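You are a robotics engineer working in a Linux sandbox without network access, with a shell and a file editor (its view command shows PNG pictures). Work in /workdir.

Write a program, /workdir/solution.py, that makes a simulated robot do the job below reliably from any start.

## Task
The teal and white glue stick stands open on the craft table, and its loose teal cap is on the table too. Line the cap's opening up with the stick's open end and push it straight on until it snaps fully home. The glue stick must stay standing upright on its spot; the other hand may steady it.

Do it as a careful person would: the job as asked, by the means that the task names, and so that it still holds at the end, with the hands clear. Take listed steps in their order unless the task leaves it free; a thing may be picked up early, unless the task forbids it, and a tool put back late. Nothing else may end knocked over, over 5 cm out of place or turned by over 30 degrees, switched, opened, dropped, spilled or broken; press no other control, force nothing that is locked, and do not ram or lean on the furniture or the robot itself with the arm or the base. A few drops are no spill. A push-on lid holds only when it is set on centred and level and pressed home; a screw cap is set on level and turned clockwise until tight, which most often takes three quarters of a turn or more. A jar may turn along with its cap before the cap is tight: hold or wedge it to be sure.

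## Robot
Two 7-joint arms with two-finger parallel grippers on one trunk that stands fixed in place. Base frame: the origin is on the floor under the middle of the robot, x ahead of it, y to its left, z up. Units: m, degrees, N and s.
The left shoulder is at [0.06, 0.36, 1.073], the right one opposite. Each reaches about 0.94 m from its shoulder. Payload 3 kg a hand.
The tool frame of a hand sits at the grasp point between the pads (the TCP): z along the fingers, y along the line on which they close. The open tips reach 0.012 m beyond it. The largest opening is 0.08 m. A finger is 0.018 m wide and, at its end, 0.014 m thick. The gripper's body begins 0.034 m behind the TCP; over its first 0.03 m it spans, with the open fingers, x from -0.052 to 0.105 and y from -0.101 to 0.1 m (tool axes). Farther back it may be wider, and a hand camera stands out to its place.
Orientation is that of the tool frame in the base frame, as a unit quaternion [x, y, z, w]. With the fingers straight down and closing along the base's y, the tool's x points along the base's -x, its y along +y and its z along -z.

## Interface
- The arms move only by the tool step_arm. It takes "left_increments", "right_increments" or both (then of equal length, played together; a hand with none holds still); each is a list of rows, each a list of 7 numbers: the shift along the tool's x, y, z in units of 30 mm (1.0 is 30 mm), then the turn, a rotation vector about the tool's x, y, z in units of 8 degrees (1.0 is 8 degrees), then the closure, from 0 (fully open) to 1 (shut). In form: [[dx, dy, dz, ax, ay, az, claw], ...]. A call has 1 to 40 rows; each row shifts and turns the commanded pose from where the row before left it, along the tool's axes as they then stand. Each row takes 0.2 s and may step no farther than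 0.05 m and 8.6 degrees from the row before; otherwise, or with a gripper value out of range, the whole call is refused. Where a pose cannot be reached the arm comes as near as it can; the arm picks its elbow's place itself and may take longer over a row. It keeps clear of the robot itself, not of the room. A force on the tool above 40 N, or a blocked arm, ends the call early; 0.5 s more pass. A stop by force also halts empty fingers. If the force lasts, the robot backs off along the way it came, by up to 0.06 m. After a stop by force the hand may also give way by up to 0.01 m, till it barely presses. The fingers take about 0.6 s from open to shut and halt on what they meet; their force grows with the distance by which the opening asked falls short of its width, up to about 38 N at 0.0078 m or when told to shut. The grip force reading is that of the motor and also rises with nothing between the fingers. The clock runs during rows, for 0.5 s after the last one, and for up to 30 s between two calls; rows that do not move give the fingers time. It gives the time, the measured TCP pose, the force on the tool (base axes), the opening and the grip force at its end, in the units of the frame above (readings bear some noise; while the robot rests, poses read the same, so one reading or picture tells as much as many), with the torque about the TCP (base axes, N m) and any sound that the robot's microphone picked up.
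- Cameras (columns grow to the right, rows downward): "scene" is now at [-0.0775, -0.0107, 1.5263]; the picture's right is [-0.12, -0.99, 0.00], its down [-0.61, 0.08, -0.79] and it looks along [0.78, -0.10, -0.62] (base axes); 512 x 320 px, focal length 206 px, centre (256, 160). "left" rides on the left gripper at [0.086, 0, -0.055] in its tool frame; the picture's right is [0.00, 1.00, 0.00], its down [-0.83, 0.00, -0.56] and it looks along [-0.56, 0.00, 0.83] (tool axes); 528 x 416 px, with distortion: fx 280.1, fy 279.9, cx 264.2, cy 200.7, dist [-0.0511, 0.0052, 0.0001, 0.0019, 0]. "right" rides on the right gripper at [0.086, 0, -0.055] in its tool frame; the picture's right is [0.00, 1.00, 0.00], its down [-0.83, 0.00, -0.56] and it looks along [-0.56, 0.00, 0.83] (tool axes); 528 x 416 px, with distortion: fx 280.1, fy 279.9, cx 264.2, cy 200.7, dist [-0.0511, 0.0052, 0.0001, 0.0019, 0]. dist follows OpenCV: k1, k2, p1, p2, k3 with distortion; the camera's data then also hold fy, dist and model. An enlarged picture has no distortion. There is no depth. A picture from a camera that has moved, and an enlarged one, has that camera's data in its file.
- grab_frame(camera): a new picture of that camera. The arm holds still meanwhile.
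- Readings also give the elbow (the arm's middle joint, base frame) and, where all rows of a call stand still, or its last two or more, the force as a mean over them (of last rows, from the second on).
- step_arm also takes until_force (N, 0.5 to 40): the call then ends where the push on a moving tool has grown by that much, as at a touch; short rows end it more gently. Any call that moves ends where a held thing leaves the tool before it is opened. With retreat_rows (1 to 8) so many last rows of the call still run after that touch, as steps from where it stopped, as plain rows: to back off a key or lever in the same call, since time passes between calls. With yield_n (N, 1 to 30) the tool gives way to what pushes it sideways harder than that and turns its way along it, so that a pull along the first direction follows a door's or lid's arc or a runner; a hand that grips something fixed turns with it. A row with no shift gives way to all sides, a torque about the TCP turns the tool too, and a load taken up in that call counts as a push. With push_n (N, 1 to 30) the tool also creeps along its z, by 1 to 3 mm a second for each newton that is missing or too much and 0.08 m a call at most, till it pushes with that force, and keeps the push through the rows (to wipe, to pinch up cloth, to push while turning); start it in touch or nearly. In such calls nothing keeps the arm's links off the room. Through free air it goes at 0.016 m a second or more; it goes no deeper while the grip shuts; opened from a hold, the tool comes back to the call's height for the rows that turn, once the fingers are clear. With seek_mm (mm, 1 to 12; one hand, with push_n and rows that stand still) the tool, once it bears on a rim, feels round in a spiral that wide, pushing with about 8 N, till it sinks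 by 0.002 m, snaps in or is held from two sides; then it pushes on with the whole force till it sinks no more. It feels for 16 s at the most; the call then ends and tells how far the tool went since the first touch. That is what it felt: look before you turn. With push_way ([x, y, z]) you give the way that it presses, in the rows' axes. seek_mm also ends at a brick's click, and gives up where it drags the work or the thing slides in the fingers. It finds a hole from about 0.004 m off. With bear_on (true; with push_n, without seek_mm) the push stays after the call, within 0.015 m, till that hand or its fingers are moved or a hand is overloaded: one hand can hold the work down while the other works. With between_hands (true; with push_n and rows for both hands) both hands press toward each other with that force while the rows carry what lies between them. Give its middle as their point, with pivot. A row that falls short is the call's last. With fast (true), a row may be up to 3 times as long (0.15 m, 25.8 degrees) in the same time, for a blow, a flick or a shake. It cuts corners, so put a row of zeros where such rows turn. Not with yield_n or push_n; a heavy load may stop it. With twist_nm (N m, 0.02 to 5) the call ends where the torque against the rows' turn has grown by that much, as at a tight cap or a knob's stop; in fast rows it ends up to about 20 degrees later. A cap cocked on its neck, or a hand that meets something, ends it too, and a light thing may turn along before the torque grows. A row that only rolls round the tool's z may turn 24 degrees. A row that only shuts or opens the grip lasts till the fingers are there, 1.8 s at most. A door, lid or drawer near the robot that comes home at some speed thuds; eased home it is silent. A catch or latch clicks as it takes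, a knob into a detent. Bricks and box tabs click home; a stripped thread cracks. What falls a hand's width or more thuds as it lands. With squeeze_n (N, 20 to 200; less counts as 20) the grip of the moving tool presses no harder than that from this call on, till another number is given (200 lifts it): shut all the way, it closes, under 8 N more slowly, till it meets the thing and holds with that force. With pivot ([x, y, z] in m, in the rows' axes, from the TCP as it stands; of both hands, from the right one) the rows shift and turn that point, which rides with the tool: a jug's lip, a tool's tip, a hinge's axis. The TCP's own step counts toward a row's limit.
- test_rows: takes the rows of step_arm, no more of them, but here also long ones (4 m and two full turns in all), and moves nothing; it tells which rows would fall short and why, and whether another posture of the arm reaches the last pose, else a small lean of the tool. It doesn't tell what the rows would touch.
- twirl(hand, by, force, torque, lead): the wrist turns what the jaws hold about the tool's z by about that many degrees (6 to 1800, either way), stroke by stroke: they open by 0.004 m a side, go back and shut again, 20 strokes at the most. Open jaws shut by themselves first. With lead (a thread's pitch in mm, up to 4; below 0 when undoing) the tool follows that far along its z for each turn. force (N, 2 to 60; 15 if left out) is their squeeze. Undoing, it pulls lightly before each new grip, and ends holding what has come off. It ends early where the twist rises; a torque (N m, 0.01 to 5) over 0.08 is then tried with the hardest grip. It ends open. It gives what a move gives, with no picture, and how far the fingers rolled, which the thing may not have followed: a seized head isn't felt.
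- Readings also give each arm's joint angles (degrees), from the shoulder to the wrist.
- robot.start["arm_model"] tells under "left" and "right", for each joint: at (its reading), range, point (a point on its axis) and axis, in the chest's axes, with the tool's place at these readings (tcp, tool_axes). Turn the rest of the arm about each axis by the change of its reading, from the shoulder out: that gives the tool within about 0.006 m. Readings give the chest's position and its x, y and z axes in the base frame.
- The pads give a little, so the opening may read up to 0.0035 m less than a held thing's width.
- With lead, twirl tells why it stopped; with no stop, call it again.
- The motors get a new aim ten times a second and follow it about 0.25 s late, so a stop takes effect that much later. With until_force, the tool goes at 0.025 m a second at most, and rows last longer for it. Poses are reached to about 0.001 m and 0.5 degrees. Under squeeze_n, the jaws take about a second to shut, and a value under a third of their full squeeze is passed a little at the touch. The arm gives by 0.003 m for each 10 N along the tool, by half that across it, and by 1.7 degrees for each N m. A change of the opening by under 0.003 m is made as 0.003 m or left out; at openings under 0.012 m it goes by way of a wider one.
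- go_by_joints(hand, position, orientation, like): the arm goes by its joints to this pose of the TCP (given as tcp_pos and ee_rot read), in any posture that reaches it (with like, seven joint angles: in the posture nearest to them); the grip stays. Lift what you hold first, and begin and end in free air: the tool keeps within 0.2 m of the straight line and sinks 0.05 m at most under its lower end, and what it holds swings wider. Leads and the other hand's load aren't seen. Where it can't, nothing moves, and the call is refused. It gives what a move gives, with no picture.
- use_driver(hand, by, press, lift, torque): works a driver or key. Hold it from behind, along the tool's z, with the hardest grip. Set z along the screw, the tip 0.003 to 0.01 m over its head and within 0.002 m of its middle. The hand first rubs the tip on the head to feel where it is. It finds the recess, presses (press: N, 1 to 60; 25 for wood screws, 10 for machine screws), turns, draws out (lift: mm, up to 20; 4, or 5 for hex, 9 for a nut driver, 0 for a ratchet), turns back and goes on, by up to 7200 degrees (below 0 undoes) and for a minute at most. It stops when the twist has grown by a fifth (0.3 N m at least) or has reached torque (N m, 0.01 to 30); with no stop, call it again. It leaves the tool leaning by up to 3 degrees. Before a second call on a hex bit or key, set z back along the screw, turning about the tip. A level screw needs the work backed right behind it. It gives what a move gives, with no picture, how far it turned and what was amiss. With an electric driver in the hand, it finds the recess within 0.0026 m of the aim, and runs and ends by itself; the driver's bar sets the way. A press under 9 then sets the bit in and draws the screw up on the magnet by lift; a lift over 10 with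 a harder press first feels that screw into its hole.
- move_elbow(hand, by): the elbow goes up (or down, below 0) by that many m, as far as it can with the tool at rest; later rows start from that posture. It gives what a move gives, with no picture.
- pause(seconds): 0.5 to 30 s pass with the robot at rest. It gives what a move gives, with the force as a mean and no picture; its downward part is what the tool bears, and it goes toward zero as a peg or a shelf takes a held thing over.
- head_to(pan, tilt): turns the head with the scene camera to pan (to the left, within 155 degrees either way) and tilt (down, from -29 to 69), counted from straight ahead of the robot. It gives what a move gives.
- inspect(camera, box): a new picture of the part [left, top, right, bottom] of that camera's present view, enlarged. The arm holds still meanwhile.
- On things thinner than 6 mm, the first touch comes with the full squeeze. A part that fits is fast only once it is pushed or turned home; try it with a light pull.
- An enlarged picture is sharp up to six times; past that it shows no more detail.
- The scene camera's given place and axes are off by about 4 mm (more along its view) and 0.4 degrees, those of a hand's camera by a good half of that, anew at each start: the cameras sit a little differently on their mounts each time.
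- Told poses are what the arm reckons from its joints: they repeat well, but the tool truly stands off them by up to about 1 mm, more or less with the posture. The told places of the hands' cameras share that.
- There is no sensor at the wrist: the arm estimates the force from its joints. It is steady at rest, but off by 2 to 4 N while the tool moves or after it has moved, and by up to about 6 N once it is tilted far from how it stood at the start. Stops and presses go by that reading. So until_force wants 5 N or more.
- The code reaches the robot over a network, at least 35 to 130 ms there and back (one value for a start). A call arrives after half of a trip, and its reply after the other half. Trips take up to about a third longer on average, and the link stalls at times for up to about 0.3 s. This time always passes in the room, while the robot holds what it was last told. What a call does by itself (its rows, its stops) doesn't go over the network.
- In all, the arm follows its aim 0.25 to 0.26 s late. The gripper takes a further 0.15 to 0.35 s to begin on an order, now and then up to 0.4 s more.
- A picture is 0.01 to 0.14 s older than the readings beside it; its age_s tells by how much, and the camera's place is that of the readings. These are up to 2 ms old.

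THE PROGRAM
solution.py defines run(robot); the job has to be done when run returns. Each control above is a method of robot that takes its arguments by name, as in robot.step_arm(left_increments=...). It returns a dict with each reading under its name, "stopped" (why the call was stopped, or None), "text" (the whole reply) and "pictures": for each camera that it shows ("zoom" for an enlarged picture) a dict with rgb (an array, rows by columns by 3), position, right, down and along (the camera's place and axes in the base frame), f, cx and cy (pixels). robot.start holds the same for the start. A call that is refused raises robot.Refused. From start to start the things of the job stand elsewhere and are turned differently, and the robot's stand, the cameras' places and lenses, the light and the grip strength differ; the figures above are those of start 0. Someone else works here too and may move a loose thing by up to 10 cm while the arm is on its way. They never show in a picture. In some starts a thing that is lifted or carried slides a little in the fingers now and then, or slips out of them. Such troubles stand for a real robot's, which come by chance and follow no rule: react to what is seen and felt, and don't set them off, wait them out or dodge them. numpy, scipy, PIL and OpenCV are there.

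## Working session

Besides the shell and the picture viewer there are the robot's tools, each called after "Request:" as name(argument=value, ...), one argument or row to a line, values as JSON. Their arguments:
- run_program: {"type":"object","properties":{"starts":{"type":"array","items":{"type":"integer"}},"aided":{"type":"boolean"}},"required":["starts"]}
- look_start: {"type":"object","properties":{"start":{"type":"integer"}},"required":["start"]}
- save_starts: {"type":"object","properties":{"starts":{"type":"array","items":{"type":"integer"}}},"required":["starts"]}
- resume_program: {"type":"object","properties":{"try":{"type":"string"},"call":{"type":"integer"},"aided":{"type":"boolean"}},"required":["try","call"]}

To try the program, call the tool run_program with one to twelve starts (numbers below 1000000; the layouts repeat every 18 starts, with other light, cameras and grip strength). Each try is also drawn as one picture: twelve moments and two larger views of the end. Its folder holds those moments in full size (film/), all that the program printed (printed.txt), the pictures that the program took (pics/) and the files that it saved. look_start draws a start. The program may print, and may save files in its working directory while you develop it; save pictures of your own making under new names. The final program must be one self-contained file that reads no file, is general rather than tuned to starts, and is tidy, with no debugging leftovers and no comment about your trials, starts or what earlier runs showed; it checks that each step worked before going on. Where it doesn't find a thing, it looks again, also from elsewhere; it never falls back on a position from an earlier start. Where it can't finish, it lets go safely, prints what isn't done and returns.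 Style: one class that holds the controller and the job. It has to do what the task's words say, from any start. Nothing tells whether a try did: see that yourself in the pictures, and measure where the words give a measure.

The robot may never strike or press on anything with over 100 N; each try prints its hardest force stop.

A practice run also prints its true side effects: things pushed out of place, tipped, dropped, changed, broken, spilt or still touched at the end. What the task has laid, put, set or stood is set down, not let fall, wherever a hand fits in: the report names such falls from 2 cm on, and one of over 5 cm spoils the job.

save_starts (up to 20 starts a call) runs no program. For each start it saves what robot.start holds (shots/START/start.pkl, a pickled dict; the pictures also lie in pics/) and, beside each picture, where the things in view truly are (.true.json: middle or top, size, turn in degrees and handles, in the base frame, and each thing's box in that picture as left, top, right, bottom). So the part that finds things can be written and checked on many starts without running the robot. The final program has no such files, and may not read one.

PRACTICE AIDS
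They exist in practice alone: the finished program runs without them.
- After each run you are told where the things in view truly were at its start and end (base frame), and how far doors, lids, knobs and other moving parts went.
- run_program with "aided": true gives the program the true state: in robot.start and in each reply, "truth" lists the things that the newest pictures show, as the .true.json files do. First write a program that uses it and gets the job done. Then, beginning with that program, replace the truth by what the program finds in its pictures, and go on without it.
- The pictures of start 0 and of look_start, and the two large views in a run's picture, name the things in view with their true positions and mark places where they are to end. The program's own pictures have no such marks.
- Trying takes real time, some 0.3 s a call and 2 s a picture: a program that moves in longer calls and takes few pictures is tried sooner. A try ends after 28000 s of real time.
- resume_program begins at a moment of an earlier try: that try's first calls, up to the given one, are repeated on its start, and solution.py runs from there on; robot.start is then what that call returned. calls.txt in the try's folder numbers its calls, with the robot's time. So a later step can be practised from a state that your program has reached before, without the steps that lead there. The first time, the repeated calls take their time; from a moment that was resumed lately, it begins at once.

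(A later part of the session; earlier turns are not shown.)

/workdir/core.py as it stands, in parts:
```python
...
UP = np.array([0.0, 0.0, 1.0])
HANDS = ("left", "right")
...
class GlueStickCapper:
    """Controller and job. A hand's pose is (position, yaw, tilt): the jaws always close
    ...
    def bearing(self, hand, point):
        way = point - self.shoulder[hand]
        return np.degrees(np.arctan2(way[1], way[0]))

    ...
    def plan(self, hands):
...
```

```bash
cd /workdir && cat devtail.py exp1.py mont.py; ls runs; ls runs/006*
```

```text
import pickle as _pickle, os as _os
_LOG = open('log.txt', 'w')
def L(*a):
    print(*[np.round(x, 2) if isinstance(x, (np.ndarray, float)) else x for x in a], file=_LOG, flush=True)

class Spy:
    def __init__(s, robot):
        s.r = robot; s.start = robot.start; s.Refused = robot.Refused; s.n = 0
    def __getattr__(s, name):
        def call(**kw):
            out = getattr(s.r, name)(**kw); s.n += 1
            if name in ('step_arm', 'pause'):
                h = 'left' if 'left_increments' in kw else 'right'
                opts = {k: v for k, v in kw.items() if 'increments' not in k}
                extra = {k: v for k, v in out.items() if not k.startswith(('stopped in', 'left', 'right', 'chest', 'head', 'time', 'truth', 'text', 'pictures')) and v}
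                L(f'  #{s.n} t={out["time_s"]}', h, np.array(out[h + '_tcp_pos']) * 1000, 'F', out[h + '_contact_force'], 'open', out[h + '_opening'], out[h + '_finger_force'], opts or '', str(extra)[:230] if extra else '')
            return out
        return call

class Dev(GlueStickCapper):
    fits = []
    def locate(s, view, shape, foot, axis, span, **kw):
        f = super().locate(view, shape, foot, axis, span, **kw)
        L(f'    #{s.robot.n} fit', {4: 'cap', 10: 'stick'}.get(len(shape), len(shape)), f.foot * 1000, 'axis', f.axis * 57.3, 'q', f.quality, 'score', f.score)
        s.fits.append((s.robot.n, view.camera, view.eye, view.axes, view.focal, view.centre, len(shape), foot, axis, f.foot, f.axis, f.quality))
        _pickle.dump(s.fits, open('fits.pkl', 'wb'))
        return f

def run(robot):
    g = Dev(Spy(robot))
    g.survey(); L('survey', g.stick*1000, g.cap.foot*1000)
    p = g.plan(HANDS); L(p); h = p.hand
    g.park('left' if h == 'right' else 'right')
    g.study_cap(h); L('mount', g.mount[h]*1000, g.cap.foot*1000)
    g.study_stick(h)
    p = g.plan([h]); L(p)
    g.pick_up(h, p.take_yaw, p.tilt)
    hd = np.array([np.cos(np.radians(p.put_yaw)), np.sin(np.radians(p.put_yaw)), 0]); sd = np.cross(UP, hd)
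    g.travel(h, g.stick + (STICK_HEIGHT + 0.025 + GRIP_HEIGHT) * UP, p.put_yaw, p.tilt, step=0.02)
    for ox, oy in [(0, 0), (0, 0.5), (0, -1), (0, 1.6), (-0.5, 0), (1, 0), (-1.6, 0), (0, 0)]:
        c = g.held_cap(h); st = g.measure(h, STICK, g.stick, UP); g.stick = st.foot
        p0 = g.tool(h)[0]
        goal = p0 + st.foot + STICK_HEIGHT * UP - c.foot
        g.shift(h, goal + (ox * hd + oy * sd) / 1000 + 0.002 * UP - p0, step=0.005)
        for i in range(3):
            e = goal + (ox * hd + oy * sd) / 1000 + 0.002 * UP - g.tool(h)[0]
            if np.hypot(*e[:2]) < 0.0003: break
            g.shift(h, e * [0.7, 0.7, 0])
        e0 = (g.tool(h)[0] - goal) * 1000
        stop = g.shift(h, -0.008 * UP, step=0.0007, until_force=5)
        e = (g.tool(h)[0] - goal) * 1000
        L('RESULT', (ox, oy), 'before', e0 @ hd, e0 @ sd, 'after', e @ hd, e @ sd, 'depth', -e[2], bool(stop))
        g.measure(h, STICK, g.stick, UP, lean=0.05)
        g.shift(h, (p0 - g.tool(h)[0]) * UP, step=0.002)
    c = g.held_cap(h); st = g.measure(h, STICK, g.stick, UP); g.stick = st.foot
    p0 = g.tool(h)[0]; goal = p0 + st.foot + STICK_HEIGHT * UP - c.foot
    g.shift(h, goal + 0.002 * UP - p0, step=0.005)
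    for i in range(24):
        stop = g.shift(h, -0.001 * UP, step=0.001)
        e = (g.tool(h)[0] - goal) * 1000
        L('PRESS', e @ hd, e @ sd, 'depth', -e[2], 'aim', (goal - g.aim[h][0])[2] * 1000, g.state[h + '_contact_force'])
        if g.state[h + '_contact_force'][2] > 28 or stop: break
    g.measure(h, STICK, g.stick, UP, lean=0.05); g.held_cap(h)
    g.shift(h, (g.tool(h)[0] - g.aim[h][0]) * UP * 0.9, step=0.002)
    g.set_claw(h, HALF_OPEN)
    g.shift(h, 0.04 * UP, step=0.01)
    g.look_from(h, g.stick + 0.06 * UP, p.put_yaw, 30.0)
    g.measure(h, STICK, g.stick, UP, lean=0.05); g.measure(h, CAP, g.stick + 0.062 * UP, UP)
import sys,glob
from PIL import Image
def mont(files,out='pics/a.png',cols=3,sc=1.0):
    w,h=int(528*sc),int(419*sc)
    W=Image.new('RGB',(w*min(cols,len(files)),h*((len(files)+cols-1)//cols)))
    for i,f in enumerate(files):
        im=Image.open(f) if isinstance(f,str) else Image.fromarray(f)
        im.thumbnail((w,h)); W.paste(im,(i%cols*w,i//cols*h))
    W.save(out)
if __name__=='__main__': mont(sys.argv[1:])
002_start0
003_start3
004_start3
005_start16
005_start2
005_start6
006_start0
calls.txt
film
film.png
fits.pkl
log.txt
pics
printed.txt
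solution.py
```

```bash
cd /workdir && sed -n 303,337p core.py; cat runs/006_start0/log.txt | cut -c1-220 | head -150
```

```text
        colour = np.r_[shape[0, 2], shape[:, 2]]
        angles = np.radians(np.arange(0, 360, 4))
        out = np.column_stack([np.cos(angles), np.sin(angles), 0 * angles])
        edges = []

        def add(points, tangents, inward, kind, keep):
            edges.append([np.broadcast_to(a, points.shape)[keep] for a in (points, tangents, inward)]
                         + [np.full(keep.sum(), kind)])

        for i in range(len(shape) - 1):
            ring, tangents = radius[i] * out + height[i] * UP, np.cross(UP, out)
            sight = self.unit(eye - ring)
            below, above = [(sight * (s[1] * out - s[0] * UP)).sum(1) for s in slope[i:i + 2]]
            down, up = -slope[i, 0] * out - slope[i, 1] * UP, slope[i + 1, 0] * out + slope[i + 1, 1] * UP
            free = ~self.pierces(shape, eye, ring)
            add(ring, tangents, down, colour[i], (below > 0) & (above < 0) & free)
            add(ring, tangents, up, colour[i + 1], (below < 0) & (above > 0) & free)
            if colour[i] != colour[i + 1]:
                facing = (below > 0.3 * np.hypot(sight[:, 0], sight[:, 1])) & (above > 0)
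                add(ring, tangents, down if colour[i] == TEAL else up, TEAL, facing)
            elif radius[i + 1] == 0:
                add(ring, tangents, up, CREASE, (below > 0) & (above > 0.1))
            length, distance = height[i + 1] - height[i], np.hypot(eye[0], eye[1])
            if length > 0.003 and distance > 1.5 * radius[i]:
                share = np.arange(0.0008, length - 0.0005, 0.0008)[:, None] / length
                for side in (-1, 1):
                    angle = np.arctan2(eye[1], eye[0]) + side * np.arccos(radius[i] / distance)
                    flank = np.array([np.cos(angle), np.sin(angle), 0])
                    line = (radius[i] + share * (radius[i + 1] - radius[i])) * flank + (height[i] + share * length) * UP
                    add(line, UP, -flank, colour[i + 1], ~self.pierces(shape, eye, line))
        return [np.concatenate(part) for part in zip(*edges)]

    def find_edges(self, view, shape, foot, axes, reach):
        """Looks for each edge of the shape within reach pixels across it."""
        points, tangents, inward, kind = self.outline(shape, (view.eye - foot) @ axes)
survey [ 650.64 -118.18  760.  ] [778.36 -95.76 760.  ]
namespace(cost=np.float64(0.11707566681912321), hand='right', tilt=np.float64(10.0), take_yaw=np.float64(30.181753398665506), put_yaw=np.float64(22.248450714681056))
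  #6 t=3.1 left [ 479.3  396.5 1040.1] F [-0.5, -0.9, 0.5] open 0.08 0.1  
  #7 t=6.1 right [ 717.2 -117.9  874.8] F [0.7, 1.6, -1.2] open 0.08 0.0  
    #8 fit cap [776.74 -95.96 758.96] axis [ 0.   -0.08 57.3 ] q 0.97 score 0.95
  #9 t=8.4 right [762.7 -91.3 875.8] F [-0.2, 2.6, -1.2] open 0.08 0.1  
    #10 fit cap [779.8  -94.77 759.85] axis [-4.00e-02 -9.00e-02  5.73e+01] q 0.96 score 0.96
  #11 t=11.7 right [ 772.9 -107.   875.4] F [-1.3, 2.3, -0.8] open 0.08 0.1  
    #12 fit cap [774.6 -99.5 759.9] axis [-0.  -0.1 57.3] q 0.88 score 0.49
mount [-5.03  2.    0.95] [ 780.05 -100.17  760.52]
  #13 t=13.8 right [ 647.7 -118.9  875.9] F [-0.4, 0.3, -1.7] open 0.08 0.1  
    #14 fit stick [ 649.77 -119.34  761.17] axis [ 0.   -0.12 57.3 ] q 0.82 score 0.88
namespace(cost=np.float64(0.1111111111111111), hand='right', tilt=np.float64(10.0), take_yaw=np.float64(29.827775746609493), put_yaw=np.float64(22.181984745883838))
  #15 t=16.0 right [ 780.1 -100.4  810.4] F [-0.2, 3.2, -0.9] open 0.04 0.1  
    #16 fit cap [ 780.15 -100.07  760.73] axis [ 4.00e-02 -4.00e-02  5.73e+01] q 0.98 score 0.94
  #17 t=18.4 right [ 780.4 -100.2  779.8] F [-0.7, 1.5, -0.1] open 0.04 0.2 {'until_force': 8} 
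  #18 t=20.5 right [ 780.4 -100.2  779.9] F [-0.8, 1.5, -0.1] open 0.02 30.4 {'squeeze_n': 30} 
    #19 fit cap [780.38 -99.93 760.76] axis [ 1.20e-01 -3.00e-02  5.73e+01] q 0.79 score 0.78
  #20 t=23.8 right [ 649.4 -119.5  877. ] F [2.0, 3.1, 0.6] open 0.02 30.3  
    #21 fit cap [ 649.24 -119.53  857.62] axis [ 0.55 -0.14 57.3 ] q 0.8 score 0.78
    #22 fit stick [ 649.51 -119.29  761.17] axis [ 1.00e-02 -1.00e-01  5.73e+01] q 0.82 score 0.88
  #23 t=25.9 right [ 649.8 -119.6  854.9] F [-0.1, 1.4, 0.7] open 0.02 30.3  
  #24 t=26.9 right [ 649.8 -119.7  854.9] F [0.0, 1.4, 0.7] open 0.02 30.0  
  #25 t=27.9 right [ 649.9 -118.5  855. ] F [0.2, 1.0, -0.1] open 0.02 30.2  
  #26 t=28.8 right [ 649.8 -119.7  855. ] F [-0.3, 2.4, -0.3] open 0.02 30.3  
  #27 t=32.0 right [ 650.1 -119.2  846.3] F [-1.6, 2.1, -1.0] open 0.02 30.6 {'until_force': 5} 
RESULT (0, 0) before -0.05 -0.45 after 0.42 -0.1 depth 6.25 False
    #28 fit stick [ 649.91 -119.33  761.49] axis [-0.07 -0.16 57.3 ] q 0.62 score 0.48
  #29 t=36.2 right [ 650.1 -119.8  876.9] F [1.0, 1.6, -2.7] open 0.02 30.3  
    #30 fit cap [ 649.76 -119.56  857.2 ] axis [ 0.47 -0.2  57.3 ] q 0.78 score 0.78
    #31 fit stick [ 649.75 -119.05  761.01] axis [ 0.   -0.11 57.3 ] q 0.81 score 0.88
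  #32 t=38.2 right [ 649.6 -118.5  854.7] F [1.0, 2.6, -1.3] open 0.02 30.5  
  #33 t=39.2 right [ 649.5 -118.5  854.7] F [1.0, 2.6, -1.4] open 0.02 30.2  
  #34 t=40.2 right [ 649.5 -118.5  854.7] F [1.0, 2.6, -1.4] open 0.02 30.7  
  #35 t=41.2 right [ 650.4 -118.5  854.9] F [-0.6, 2.3, -1.1] open 0.02 30.3  
  #36 t=44.4 right [ 650.7 -119.2  846.4] F [-1.4, 0.8, -1.7] open 0.02 30.5 {'until_force': 5} 
RESULT (0, 0.5) before 0.59 0.62 after 0.61 -0.15 depth 6.31 False
    #37 fit stick [ 649.81 -119.47  761.58] axis [-0.06 -0.11 57.3 ] q 0.6 score 0.49
  #38 t=48.5 right [ 649.6 -119.5  877.5] F [1.2, 3.4, -1.3] open 0.02 30.3  
    #39 fit cap [ 649.77 -119.29  858.42] axis [ 0.45 -0.21 57.3 ] q 0.79 score 0.78
    #40 fit stick [ 650.02 -119.21  761.46] axis [ 0.   -0.11 57.3 ] q 0.82 score 0.89
  #41 t=50.6 right [ 650.7 -120.1  854.5] F [-0.6, 1.4, 1.9] open 0.02 30.6  
  #42 t=51.6 right [ 650.7 -120.   854.4] F [-0.6, 1.5, 1.8] open 0.02 30.3  
  #43 t=52.5 right [ 650.7 -120.1  854.4] F [-0.6, 1.4, 1.8] open 0.02 30.8  
  #44 t=53.5 right [ 650.  -120.5  854.4] F [-1.0, 2.0, -1.1] open 0.02 30.8  
  #45 t=55.7 right [ 650.3 -120.3  852. ] F [-1.9, 2.3, -0.2] open 0.02 29.9 {'until_force': 5} {'stopped': "stopped in row 8 (right hand): the force on the tool changed by as much as was asked; the commanded pose now li
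RESULT (0, -1) before -0.27 -1.06 after 0.08 -0.99 depth 0.54 True
    #46 fit stick [ 650.02 -119.12  761.37] axis [-0.76 -0.46 57.29] q 0.6 score 0.57
  #47 t=59.2 right [ 649.9 -120.8  877.5] F [0.2, 3.3, 0.0] open 0.02 30.6  
    #48 fit cap [ 650.06 -120.62  857.88] axis [ 0.46 -0.15 57.3 ] q 0.79 score 0.78
    #49 fit stick [ 650.01 -119.02  761.21] axis [ 2.00e-02 -1.10e-01  5.73e+01] q 0.83 score 0.89
  #50 t=61.3 right [ 648.9 -117.8  854.4] F [1.0, 0.4, 1.2] open 0.02 30.1  
  #51 t=62.3 right [ 648.9 -117.8  854.4] F [1.0, 0.4, 1.2] open 0.02 31.0  
  #52 t=63.3 right [ 648.9 -117.8  854.4] F [1.0, 0.5, 1.2] open 0.02 30.6  
  #53 t=64.2 right [ 648.9 -117.8  854.4] F [1.0, 0.5, 1.2] open 0.02 30.8  
  #54 t=66.3 right [ 649.5 -117.8  852.1] F [-0.9, 1.0, 1.9] open 0.02 30.4 {'until_force': 5} {'stopped': "stopped in row 7 (right hand): the force on the tool changed by as much as was asked; the commanded pose now lie
RESULT (0, 1.6) before -0.35 1.66 after 0.21 1.43 depth 0.73 True
    #55 fit stick [ 650.2  -119.03  761.18] axis [-0.8  -0.46 57.29] q 0.66 score 0.58
  #56 t=69.8 right [ 649.2 -117.9  876.9] F [0.7, 1.1, -3.4] open 0.02 31.1  
    #57 fit cap [ 649.37 -117.8   857.49] axis [ 0.46 -0.2  57.3 ] q 0.78 score 0.78
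    #58 fit stick [ 650.06 -119.02  761.22] axis [ 2.00e-02 -1.00e-01  5.73e+01] q 0.84 score 0.88
  #59 t=71.9 right [ 649.  -118.9  854.8] F [0.2, 0.7, -0.4] open 0.02 30.9  
  #60 t=72.8 right [ 650.1 -119.1  854.9] F [-1.4, 0.8, 0.4] open 0.02 30.2  
  #61 t=73.8 right [ 649.3 -119.3  854.9] F [-0.6, 1.0, -0.1] open 0.02 30.4  
  #62 t=76.0 right [ 649.9 -119.3  851.9] F [-0.4, 2.9, -0.4] open 0.02 30.1 {'until_force': 5} {'stopped': "stopped in row 8 (right hand): the force on the tool changed by as much as was asked; the commanded pose now li
RESULT (-0.5, 0) before -0.61 0.06 after -0.06 -0.17 depth 0.73 True
    #63 fit stick [ 649.78 -119.3   761.16] axis [-0.13 -0.21 57.3 ] q 0.63 score 0.56
  #64 t=79.5 right [ 649.1 -119.6  877. ] F [1.9, 0.8, -2.9] open 0.02 30.1  
    #65 fit cap [ 649.15 -119.51  857.69] axis [ 0.46 -0.16 57.3 ] q 0.79 score 0.78
    #66 fit stick [ 650.04 -119.16  761.3 ] axis [-4.00e-02 -1.10e-01  5.73e+01] q 0.82 score 0.88
  #67 t=81.6 right [ 651.3 -118.9  854.3] F [2.3, 0.7, -0.9] open 0.02 30.5  
  #68 t=82.6 right [ 651.3 -118.9  854.4] F [2.2, 0.7, -0.9] open 0.02 30.4  
  #69 t=83.5 right [ 650.3 -118.9  854.4] F [1.5, 0.2, -1.6] open 0.02 30.7  
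  #70 t=84.5 right [ 650.3 -119.   854.3] F [1.4, 0.3, -1.6] open 0.02 30.3  
  #71 t=87.7 right [ 650.7 -118.9  846. ] F [0.5, 2.5, 0.1] open 0.02 30.2 {'until_force': 5} 
RESULT (1, 0) before 0.38 0.11 after 0.79 0.05 depth 6.6 False
    #72 fit stick [ 649.66 -118.94  761.5 ] axis [-4.00e-02 -1.50e-01  5.73e+01] q 0.61 score 0.48
  #73 t=91.8 right [ 650.7 -119.3  876.9] F [0.5, 2.9, -3.8] open 0.02 30.4  
    #74 fit cap [ 650.84 -119.04  857.17] axis [ 0.47 -0.16 57.3 ] q 0.78 score 0.79
    #75 fit stick [ 650.02 -119.07  761.08] axis [ 1.00e-02 -1.00e-01  5.73e+01] q 0.82 score 0.89
  #76 t=93.9 right [ 648.1 -119.   854.3] F [1.9, 2.5, 0.3] open 0.02 30.5  
  #77 t=94.9 right [ 648.8 -119.9  854.4] F [2.5, 2.9, -0.4] open 0.02 30.3  
  #78 t=95.8 right [ 647.8 -120.1  854.4] F [1.2, 3.6, 0.9] open 0.02 30.7  
  #79 t=96.8 right [ 648.9 -120.1  854.4] F [0.8, 3.1, 0.4] open 0.02 31.0  
  #80 t=99.1 right [ 649.5 -119.8  852.1] F [1.8, 2.4, 2.0] open 0.02 30.1 {'until_force': 5} {'stopped': "stopped in row 9 (right hand): the force on the tool changed by as much as was asked; the commanded pose now lies
RESULT (-1.6, 0) before -1.2 -0.34 after -0.53 -0.29 depth 0.71 True
    #81 fit stick [ 649.77 -119.22  761.49] axis [-5.00e-02 -1.50e-01  5.73e+01] q 0.62 score 0.56
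  #82 t=102.7 right [ 648.2 -120.   876.7] F [1.3, 1.6, -2.5] open 0.02 30.6  
    #83 fit cap [ 648.27 -119.89  857.48] axis [ 0.48 -0.16 57.3 ] q 0.78 score 0.77
    #84 fit stick [ 649.88 -119.04  761.26] axis [ 2.00e-02 -9.00e-02  5.73e+01] q 0.83 score 0.89
  #85 t=104.8 right [ 650.5 -119.8  854.9] F [0.0, 2.5, 0.5] open 0.02 30.6  
  #86 t=105.7 right [ 649.6 -118.8  854.8] F [1.0, 1.6, -0.3] open 0.02 30.1  
  #87 t=106.7 right [ 649.6 -118.8  854.8] F [1.0, 1.6, -0.4] open 0.02 30.3  
  #88 t=107.7 right [ 649.2 -119.9  854.9] F [-0.4, 1.6, 0.5] open 0.02 30.4  
  #89 t=109.9 right [ 650.5 -119.9  851.9] F [-0.9, 1.7, 0.9] open 0.02 30.5 {'until_force': 5} {'stopped': "stopped in row 8 (right hand): the force on the tool changed by as much as was asked; the commanded pose now li
RESULT (0, 0) before -0.85 -0.46 after 0.35 -0.95 depth 0.58 True
    #90 fit stick [ 650.03 -118.89  761.11] axis [-0.62 -0.43 57.3 ] q 0.58 score 0.57
  #91 t=113.5 right [ 649.3 -120.   876.8] F [-0.2, 0.9, -1.1] open 0.02 30.3  
    #92 fit cap [ 649.14 -119.71  857.57] axis [ 0.48 -0.2  57.3 ] q 0.78 score 0.78
    #93 fit stick [ 649.73 -119.06  761.36] axis [ 1.00e-02 -1.00e-01  5.73e+01] q 0.81 score 0.89
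  #94 t=115.5 right [ 649.7 -119.4  854.9] F [-0.5, 1.6, -0.4] open 0.02 30.4  
  #95 t=116.7 right [ 649.7 -119.4  853.8] F [-0.1, 0.3, -0.4] open 0.02 30.4  
PRESS -0.2 0.03 depth -1.22 aim -0.9 [-0.1, 0.3, -0.4]
  #96 t=117.9 right [ 649.7 -119.2  852.7] F [-0.9, 0.6, -2.0] open 0.02 30.3  
PRESS -0.12 0.22 depth -0.12 aim 0.1 [-0.9, 0.6, -2.0]
  #97 t=119.0 right [ 649.7 -119.1  852. ] F [-1.2, 0.5, -0.5] open 0.02 30.4  
PRESS -0.09 0.31 depth 0.58 aim 1.1 [-1.2, 0.5, -0.5]
  #98 t=120.2 right [ 649.7 -119.   852. ] F [-0.7, 0.5, 1.7] open 0.02 30.3  
PRESS -0.05 0.41 depth 0.58 aim 2.1 [-0.7, 0.5, 1.7]
  #99 t=121.4 right [ 650. -119.  852.] F [-0.7, 0.3, 4.1] open 0.02 30.2  
PRESS 0.23 0.29 depth 0.58 aim 3.1 [-0.7, 0.3, 4.1]
  #100 t=122.6 right [ 650.5 -119.1  852. ] F [-0.4, 1.1, 6.0] open 0.02 30.2  
PRESS 0.65 0.01 depth 0.58 aim 4.1 [-0.4, 1.1, 6.0]
  #101 t=123.7 right [ 650.3 -118.9  852. ] F [-1.1, 0.2, 7.8] open 0.02 30.6  
PRESS 0.54 0.27 depth 0.58 aim 5.1 [-1.1, 0.2, 7.8]
  #102 t=124.9 right [ 650.1 -119.1  845.7] F [1.3, 2.5, 0.8] open 0.02 30.3  
PRESS 0.28 0.16 depth 6.88 aim 6.1 [1.3, 2.5, 0.8]
  #103 t=126.1 right [ 649.9 -119.2  844.9] F [0.6, 0.4, 1.5] open 0.02 30.5  
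PRESS 0.06 0.14 depth 7.68 aim 7.1 [0.6, 0.4, 1.5]
  #104 t=127.3 right [ 649.7 -119.4  844.1] F [1.1, 0.3, 1.6] open 0.02 30.4  
PRESS -0.2 0.03 depth 8.48 aim 8.1 [1.1, 0.3, 1.6]
  #105 t=128.4 right [ 649.9 -119.3  843.8] F [1.0, 0.4, 3.0] open 0.02 30.2  
PRESS 0.02 0.05 depth 8.78 aim 9.1 [1.0, 0.4, 3.0]
  #106 t=129.6 right [ 649.9 -119.3  843.7] F [0.8, 0.4, 4.1] open 0.02 30.0  
PRESS 0.02 0.05 depth 8.88 aim 10.1 [0.8, 0.4, 4.1]
  #107 t=130.8 right [ 650.  -119.2  843.7] F [0.6, 0.3, 5.8] open 0.02 30.1  
PRESS 0.15 0.11 depth 8.88 aim 11.1 [0.6, 0.3, 5.8]
  #108 t=132.0 right [ 649.8 -119.1  843.7] F [1.4, 0.1, 7.3] open 0.02 30.4  
PRESS 0.01 0.27 depth 8.88 aim 12.1 [1.4, 0.1, 7.3]
  #109 t=133.2 right [ 650.5 -118.7  843.5] F [0.2, -0.4, 8.6] open 0.02 30.5  
PRESS 0.81 0.38 depth 9.08 aim 13.1 [0.2, -0.4, 8.6]
  #110 t=134.3 right [ 650.6 -118.6  843.5] F [0.9, -1.1, 10.3] open 0.02 30.4  
PRESS 0.94 0.44 depth 9.08 aim 14.1 [0.9, -1.1, 10.3]
  #111 t=135.5 right [ 650.6 -118.8  843.5] F [0.7, 0.0, 11.9] open 0.02 30.3  
PRESS 0.86 0.25 depth 9.08 aim 15.1 [0.7, 0.0, 11.9]
  #112 t=136.7 right [ 650.5 -118.6  842.6] F [0.5, -1.6, 12.4] open 0.02 30.3  {'heard': 'snap'}
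PRESS 0.84 0.47 depth 9.98 aim 16.1 [0.5, -1.6, 12.4]
  #113 t=137.9 right [ 650.5 -118.5  842.6] F [-0.4, -2.2, 14.6] open 0.02 30.8  
PRESS 0.88 0.57 depth 9.98 aim 17.1 [-0.4, -2.2, 14.6]
  #114 t=139.1 right [ 650.5 -118.5  842.6] F [-0.4, -0.7, 16.0] open 0.02 30.2  
PRESS 0.88 0.57 depth 9.98 aim 18.1 [-0.4, -0.7, 16.0]
  #115 t=140.2 right [ 650.6 -118.5  842.6] F [-1.1, -0.9, 17.9] open 0.02 30.6  
PRESS 0.97 0.53 depth 9.98 aim 19.1 [-1.1, -0.9, 17.9]
  #116 t=141.4 right [ 650.7 -118.5  842.6] F [-1.9, -1.3, 19.8] open 0.02 30.8  
PRESS 1.07 0.49 depth 9.98 aim 20.1 [-1.9, -1.3, 19.8]
  #117 t=142.6 right [ 650.8 -118.4  842.6] F [-2.6, -1.6, 21.6] open 0.02 30.3  
PRESS 1.2 0.55 depth 9.98 aim 21.1 [-2.6, -1.6, 21.6]
  #118 t=143.8 right [ 650.9 -118.4  842.6] F [-3.2, -1.9, 23.6] open 0.02 30.1  
PRESS 1.29 0.51 depth 9.98 aim 9.98 [-3.2, -1.9, 23.6]
    #119 fit stick [ 650.19 -118.56  761.74] axis [-4.00e-02 -1.50e-01  5.73e+01] q 0.62 score 0.41
```

```bash
cd /workdir && tail -50 runs/006_start0/log.txt | cut -c1-220; cat runs/006_start0/printed.txt | tail -20; tail -5 runs/006_start0/calls.txt | cut -c1-200; cat dev_det.py; cat shots/0/pics/000_scene.true.json | head -60
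```

```text
  #98 t=120.2 right [ 649.7 -119.   852. ] F [-0.7, 0.5, 1.7] open 0.02 30.3  
PRESS -0.05 0.41 depth 0.58 aim 2.1 [-0.7, 0.5, 1.7]
  #99 t=121.4 right [ 650. -119.  852.] F [-0.7, 0.3, 4.1] open 0.02 30.2  
PRESS 0.23 0.29 depth 0.58 aim 3.1 [-0.7, 0.3, 4.1]
  #100 t=122.6 right [ 650.5 -119.1  852. ] F [-0.4, 1.1, 6.0] open 0.02 30.2  
PRESS 0.65 0.01 depth 0.58 aim 4.1 [-0.4, 1.1, 6.0]
  #101 t=123.7 right [ 650.3 -118.9  852. ] F [-1.1, 0.2, 7.8] open 0.02 30.6  
PRESS 0.54 0.27 depth 0.58 aim 5.1 [-1.1, 0.2, 7.8]
  #102 t=124.9 right [ 650.1 -119.1  845.7] F [1.3, 2.5, 0.8] open 0.02 30.3  
PRESS 0.28 0.16 depth 6.88 aim 6.1 [1.3, 2.5, 0.8]
  #103 t=126.1 right [ 649.9 -119.2  844.9] F [0.6, 0.4, 1.5] open 0.02 30.5  
PRESS 0.06 0.14 depth 7.68 aim 7.1 [0.6, 0.4, 1.5]
  #104 t=127.3 right [ 649.7 -119.4  844.1] F [1.1, 0.3, 1.6] open 0.02 30.4  
PRESS -0.2 0.03 depth 8.48 aim 8.1 [1.1, 0.3, 1.6]
  #105 t=128.4 right [ 649.9 -119.3  843.8] F [1.0, 0.4, 3.0] open 0.02 30.2  
PRESS 0.02 0.05 depth 8.78 aim 9.1 [1.0, 0.4, 3.0]
  #106 t=129.6 right [ 649.9 -119.3  843.7] F [0.8, 0.4, 4.1] open 0.02 30.0  
PRESS 0.02 0.05 depth 8.88 aim 10.1 [0.8, 0.4, 4.1]
  #107 t=130.8 right [ 650.  -119.2  843.7] F [0.6, 0.3, 5.8] open 0.02 30.1  
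PRESS 0.15 0.11 depth 8.88 aim 11.1 [0.6, 0.3, 5.8]
  #108 t=132.0 right [ 649.8 -119.1  843.7] F [1.4, 0.1, 7.3] open 0.02 30.4  
PRESS 0.01 0.27 depth 8.88 aim 12.1 [1.4, 0.1, 7.3]
  #109 t=133.2 right [ 650.5 -118.7  843.5] F [0.2, -0.4, 8.6] open 0.02 30.5  
PRESS 0.81 0.38 depth 9.08 aim 13.1 [0.2, -0.4, 8.6]
  #110 t=134.3 right [ 650.6 -118.6  843.5] F [0.9, -1.1, 10.3] open 0.02 30.4  
PRESS 0.94 0.44 depth 9.08 aim 14.1 [0.9, -1.1, 10.3]
  #111 t=135.5 right [ 650.6 -118.8  843.5] F [0.7, 0.0, 11.9] open 0.02 30.3  
PRESS 0.86 0.25 depth 9.08 aim 15.1 [0.7, 0.0, 11.9]
  #112 t=136.7 right [ 650.5 -118.6  842.6] F [0.5, -1.6, 12.4] open 0.02 30.3  {'heard': 'snap'}
PRESS 0.84 0.47 depth 9.98 aim 16.1 [0.5, -1.6, 12.4]
  #113 t=137.9 right [ 650.5 -118.5  842.6] F [-0.4, -2.2, 14.6] open 0.02 30.8  
PRESS 0.88 0.57 depth 9.98 aim 17.1 [-0.4, -2.2, 14.6]
  #114 t=139.1 right [ 650.5 -118.5  842.6] F [-0.4, -0.7, 16.0] open 0.02 30.2  
PRESS 0.88 0.57 depth 9.98 aim 18.1 [-0.4, -0.7, 16.0]
  #115 t=140.2 right [ 650.6 -118.5  842.6] F [-1.1, -0.9, 17.9] open 0.02 30.6  
PRESS 0.97 0.53 depth 9.98 aim 19.1 [-1.1, -0.9, 17.9]
  #116 t=141.4 right [ 650.7 -118.5  842.6] F [-1.9, -1.3, 19.8] open 0.02 30.8  
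PRESS 1.07 0.49 depth 9.98 aim 20.1 [-1.9, -1.3, 19.8]
  #117 t=142.6 right [ 650.8 -118.4  842.6] F [-2.6, -1.6, 21.6] open 0.02 30.3  
PRESS 1.2 0.55 depth 9.98 aim 21.1 [-2.6, -1.6, 21.6]
  #118 t=143.8 right [ 650.9 -118.4  842.6] F [-3.2, -1.9, 23.6] open 0.02 30.1  
PRESS 1.29 0.51 depth 9.98 aim 9.98 [-3.2, -1.9, 23.6]
    #119 fit stick [ 650.19 -118.56  761.74] axis [-4.00e-02 -1.50e-01  5.73e+01] q 0.62 score 0.41
    #120 fit cap [ 650.88 -118.36  823.4 ] axis [ 0.16 -0.09 57.3 ] q 0.75 score 0.75
  #121 t=145.1 right [ 650.9 -118.4  842.7] F [-2.8, -1.7, 23.2] open 0.02 30.2  
  #122 t=147.4 right [ 651.9 -118.2  842.4] F [0.6, 0.7, -1.7] open 0.04 0.1  
  #123 t=149.2 right [ 649.  -118.5  870.3] F [2.0, 3.2, 0.5] open 0.04 0.0  
  #124 t=150.7 right [ 635.8 -125.5  892.1] F [1.5, 1.8, -0.2] open 0.04 0.0  
    #125 fit stick [ 650.54 -118.55  761.75] axis [-3.00e-02 -2.20e-01  5.73e+01] q 0.65 score 0.5
    #126 fit cap [ 651.11 -118.36  823.52] axis [ 0.09 -0.07 57.3 ] q 0.87 score 0.91
122 147.4 s step_arm
123 149.2 s step_arm
124 150.7 s step_arm
125 150.8 s inspect
126 151.0 s inspect
import pickle,json,numpy as np,time
from types import SimpleNamespace
from core import *
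for s in range(18):
    d=pickle.load(open(f'shots/{s}/start.pkl','rb')); th={}
    for c in ['scene','left','right']:
        for t in json.load(open(f'shots/{s}/pics/000_{c}.true.json'))['things']: th[t['name']]=t
    cap=np.array(th['glue stick cap']['centre']) if 'glue stick cap' in th else np.array([.78,-.1,.773]); st=np.array(th['teal glue stick']['centre'])
    g=GlueStickCapper(SimpleNamespace(start=d)); line=f'{s:2d}'
    for name,shape,hs,true in (('S',STICK,(0.008,0.02,0.035,0.053),st),('C',CAP,(0.013,),cap)):
        line+=' | '+name
        for c in ['left','right','scene']:
            v=g.view(c,d['pictures'][c]); C=g.candidates(v,shape,hs)
            good=[(a,np.linalg.norm((p-true)[:2])) for a,p in C if np.linalg.norm((p-true)[:2])<0.025]; bad=[a for a,p in C if np.linalg.norm((p-true)[:2])>=0.025 and not (name=='C' and np.linalg.norm(g.project(v,p+[0,0,.013])-g.project(v,st+np.outer(np.arange(-.036,.036,.004),UP)),axis=1).min()<0.0125*v.focal[0]/np.linalg.norm(st-v.eye))]
            a,e=max(good,default=(0,0)); line+=f'  {a:.2f}({e*1000:2.0f})/{max(bad,default=0):.2f}'
    print(line)
{"time_s": 0.0, "things": [{"name": "teal glue stick", "centre": [0.65, -0.119, 0.796], "size": [0.025, 0.025, 0.072], "yaw": 94.0, "tilt": 0, "foot_top_z": [0.76, 0.832], "box": [257, 179, 262, 191]}, {"name": "teal glue stick knob", "centre": [0.65, -0.119, 0.767], "handles": [[0.65, -0.119, 0.766]], "moves": "turns", "axis": [0.0, 0.0, 1.0], "pivot": [0.65, -0.119, 0.76], "now": -0.0, "shut_open": [0.0, 540.0]}, {"name": "green paper offcut", "centre": [0.885, 0.275, 0.761], "corners": [[0.906, 0.246, 0.762], [0.876, 0.309, 0.761], [0.865, 0.304, 0.761], [0.895, 0.241, 0.762]], "top_z": 0.762, "own_corners": [[0.865, 0.304, 0.761], [0.895, 0.241, 0.762], [0.906, 0.246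, 0.762], [0.876, 0.309, 0.761]], "lies_open": 1.0}]}
```

```bash
cd /workdir && cat > dev_plan.py <<'EOF'
import pickle,json,numpy as np,time
from types import SimpleNamespace
from core import *
for s in range(18):
    d=pickle.load(open(f'shots/{s}/start.pkl','rb')); th={}
    for c in ['scene','left','right']:
        for t in json.load(open(f'shots/{s}/pics/000_{c}.true.json'))['things']: th[t['name']]=t
    cap=np.array(th['glue stick cap']['centre']) if 'glue stick cap' in th else np.array([.78,-.1,.773]); st=np.array(th['teal glue stick']['centre'])
    g=GlueStickCapper(SimpleNamespace(start=d)); g.stick=st-[0,0,.036]; g.cap=SimpleNamespace(foot=cap-[0,0,.013],axis=UP)
    t=time.time(); p=g.plan(HANDS)
    print(s,'stick',st[:2],'cap',cap[:2],'d',round(np.linalg.norm((st-cap)[:2]),3),p.hand,'cost %.2f'%p.cost,'tilt',p.tilt,'take %.0f put %.0f'%(p.take_yaw-g.bearing(p.hand,cap),p.put_yaw-g.bearing(p.hand,st)),round(time.time()-t,2), g.shoulder['left'].round(3))
EOF
python3 dev_plan.py; nproc
```

```text
0 stick [ 0.65  -0.119] cap [ 0.78 -0.1 ] d 0.131 right cost 0.11 tilt 10.0 take 10 put 0 0.09 [0.06  0.36  1.073]
1 stick [ 0.733 -0.073] cap [ 0.78 -0.1 ] d 0.054 right cost 2.01 tilt -5.0 take -20 put 0 0.08 [0.06  0.36  1.073]
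2 stick [0.633 0.131] cap [ 0.78 -0.1 ] d 0.274 right cost 0.00 tilt 10.0 take 0 put 0 0.08 [0.06  0.36  1.073]
3 stick [0.794 0.344] cap [ 0.78 -0.1 ] d 0.444 left cost 1.06 tilt 30.0 take 0 put 0 0.08 [0.06  0.36  1.073]
4 stick [0.812 0.077] cap [ 0.78 -0.15] d 0.229 right cost 1.21 tilt 30.0 take 0 put 0 0.08 [0.06  0.36  1.073]
5 stick [ 0.722 -0.057] cap [ 0.78 -0.05] d 0.058 right cost 2.15 tilt 0.0 take 10 put 0 0.09 [0.06  0.36  1.073]
6 stick [0.816 0.299] cap [ 0.78 -0.1 ] d 0.401 left cost 1.06 tilt 30.0 take 0 put 0 0.08 [0.06  0.36  1.073]
7 stick [0.79  0.226] cap [ 0.78 -0.1 ] d 0.326 left cost 1.06 tilt 30.0 take 0 put 0 0.08 [0.06  0.36  1.073]
8 stick [0.887 0.17 ] cap [ 0.78 -0.15] d 0.337 left cost 7.07 tilt -45.0 take -170 put -130 0.08 [0.06  0.36  1.073]
9 stick [0.751 0.152] cap [ 0.78 -0.15] d 0.303 right cost 0.98 tilt 25.0 take 0 put 0 0.12 [0.06  0.36  1.073]
10 stick [0.813 0.104] cap [ 0.78 -0.15] d 0.256 right cost 2.67 tilt 30.0 take 0 put 0 0.08 [0.06  0.36  1.073]
11 stick [ 0.646 -0.046] cap [ 0.73 -0.1 ] d 0.1 right cost 0.16 tilt 10.0 take -10 put 0 0.09 [0.06  0.36  1.073]
12 stick [ 0.713 -0.082] cap [ 0.78 -0.1 ] d 0.069 right cost 0.78 tilt 0.0 take 0 put 0 0.09 [0.06  0.36  1.073]
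13 stick [0.841 0.292] cap [ 0.78 -0.1 ] d 0.397 left cost 1.05 tilt 30.0 take 0 put 0 0.09 [0.06  0.36  1.073]
14 stick [0.62  0.156] cap [ 0.78 -0.15] d 0.345 right cost 0.00 tilt 10.0 take 0 put 0 0.08 [0.06  0.36  1.073]
15 stick [ 0.848 -0.102] cap [ 0.78 -0.05] d 0.086 right cost 0.41 tilt 15.0 take -10 put 0 0.08 [0.06  0.36  1.073]
16 stick [0.707 0.269] cap [ 0.73 -0.05] d 0.32 left cost 0.00 tilt 10.0 take 0 put 0 0.08 [0.06  0.36  1.073]
17 stick [0.827 0.264] cap [ 0.73 -0.05] d 0.329 left cost 0.00 tilt 10.0 take 0 put 0 0.12 [0.06  0.36  1.073]
2
```

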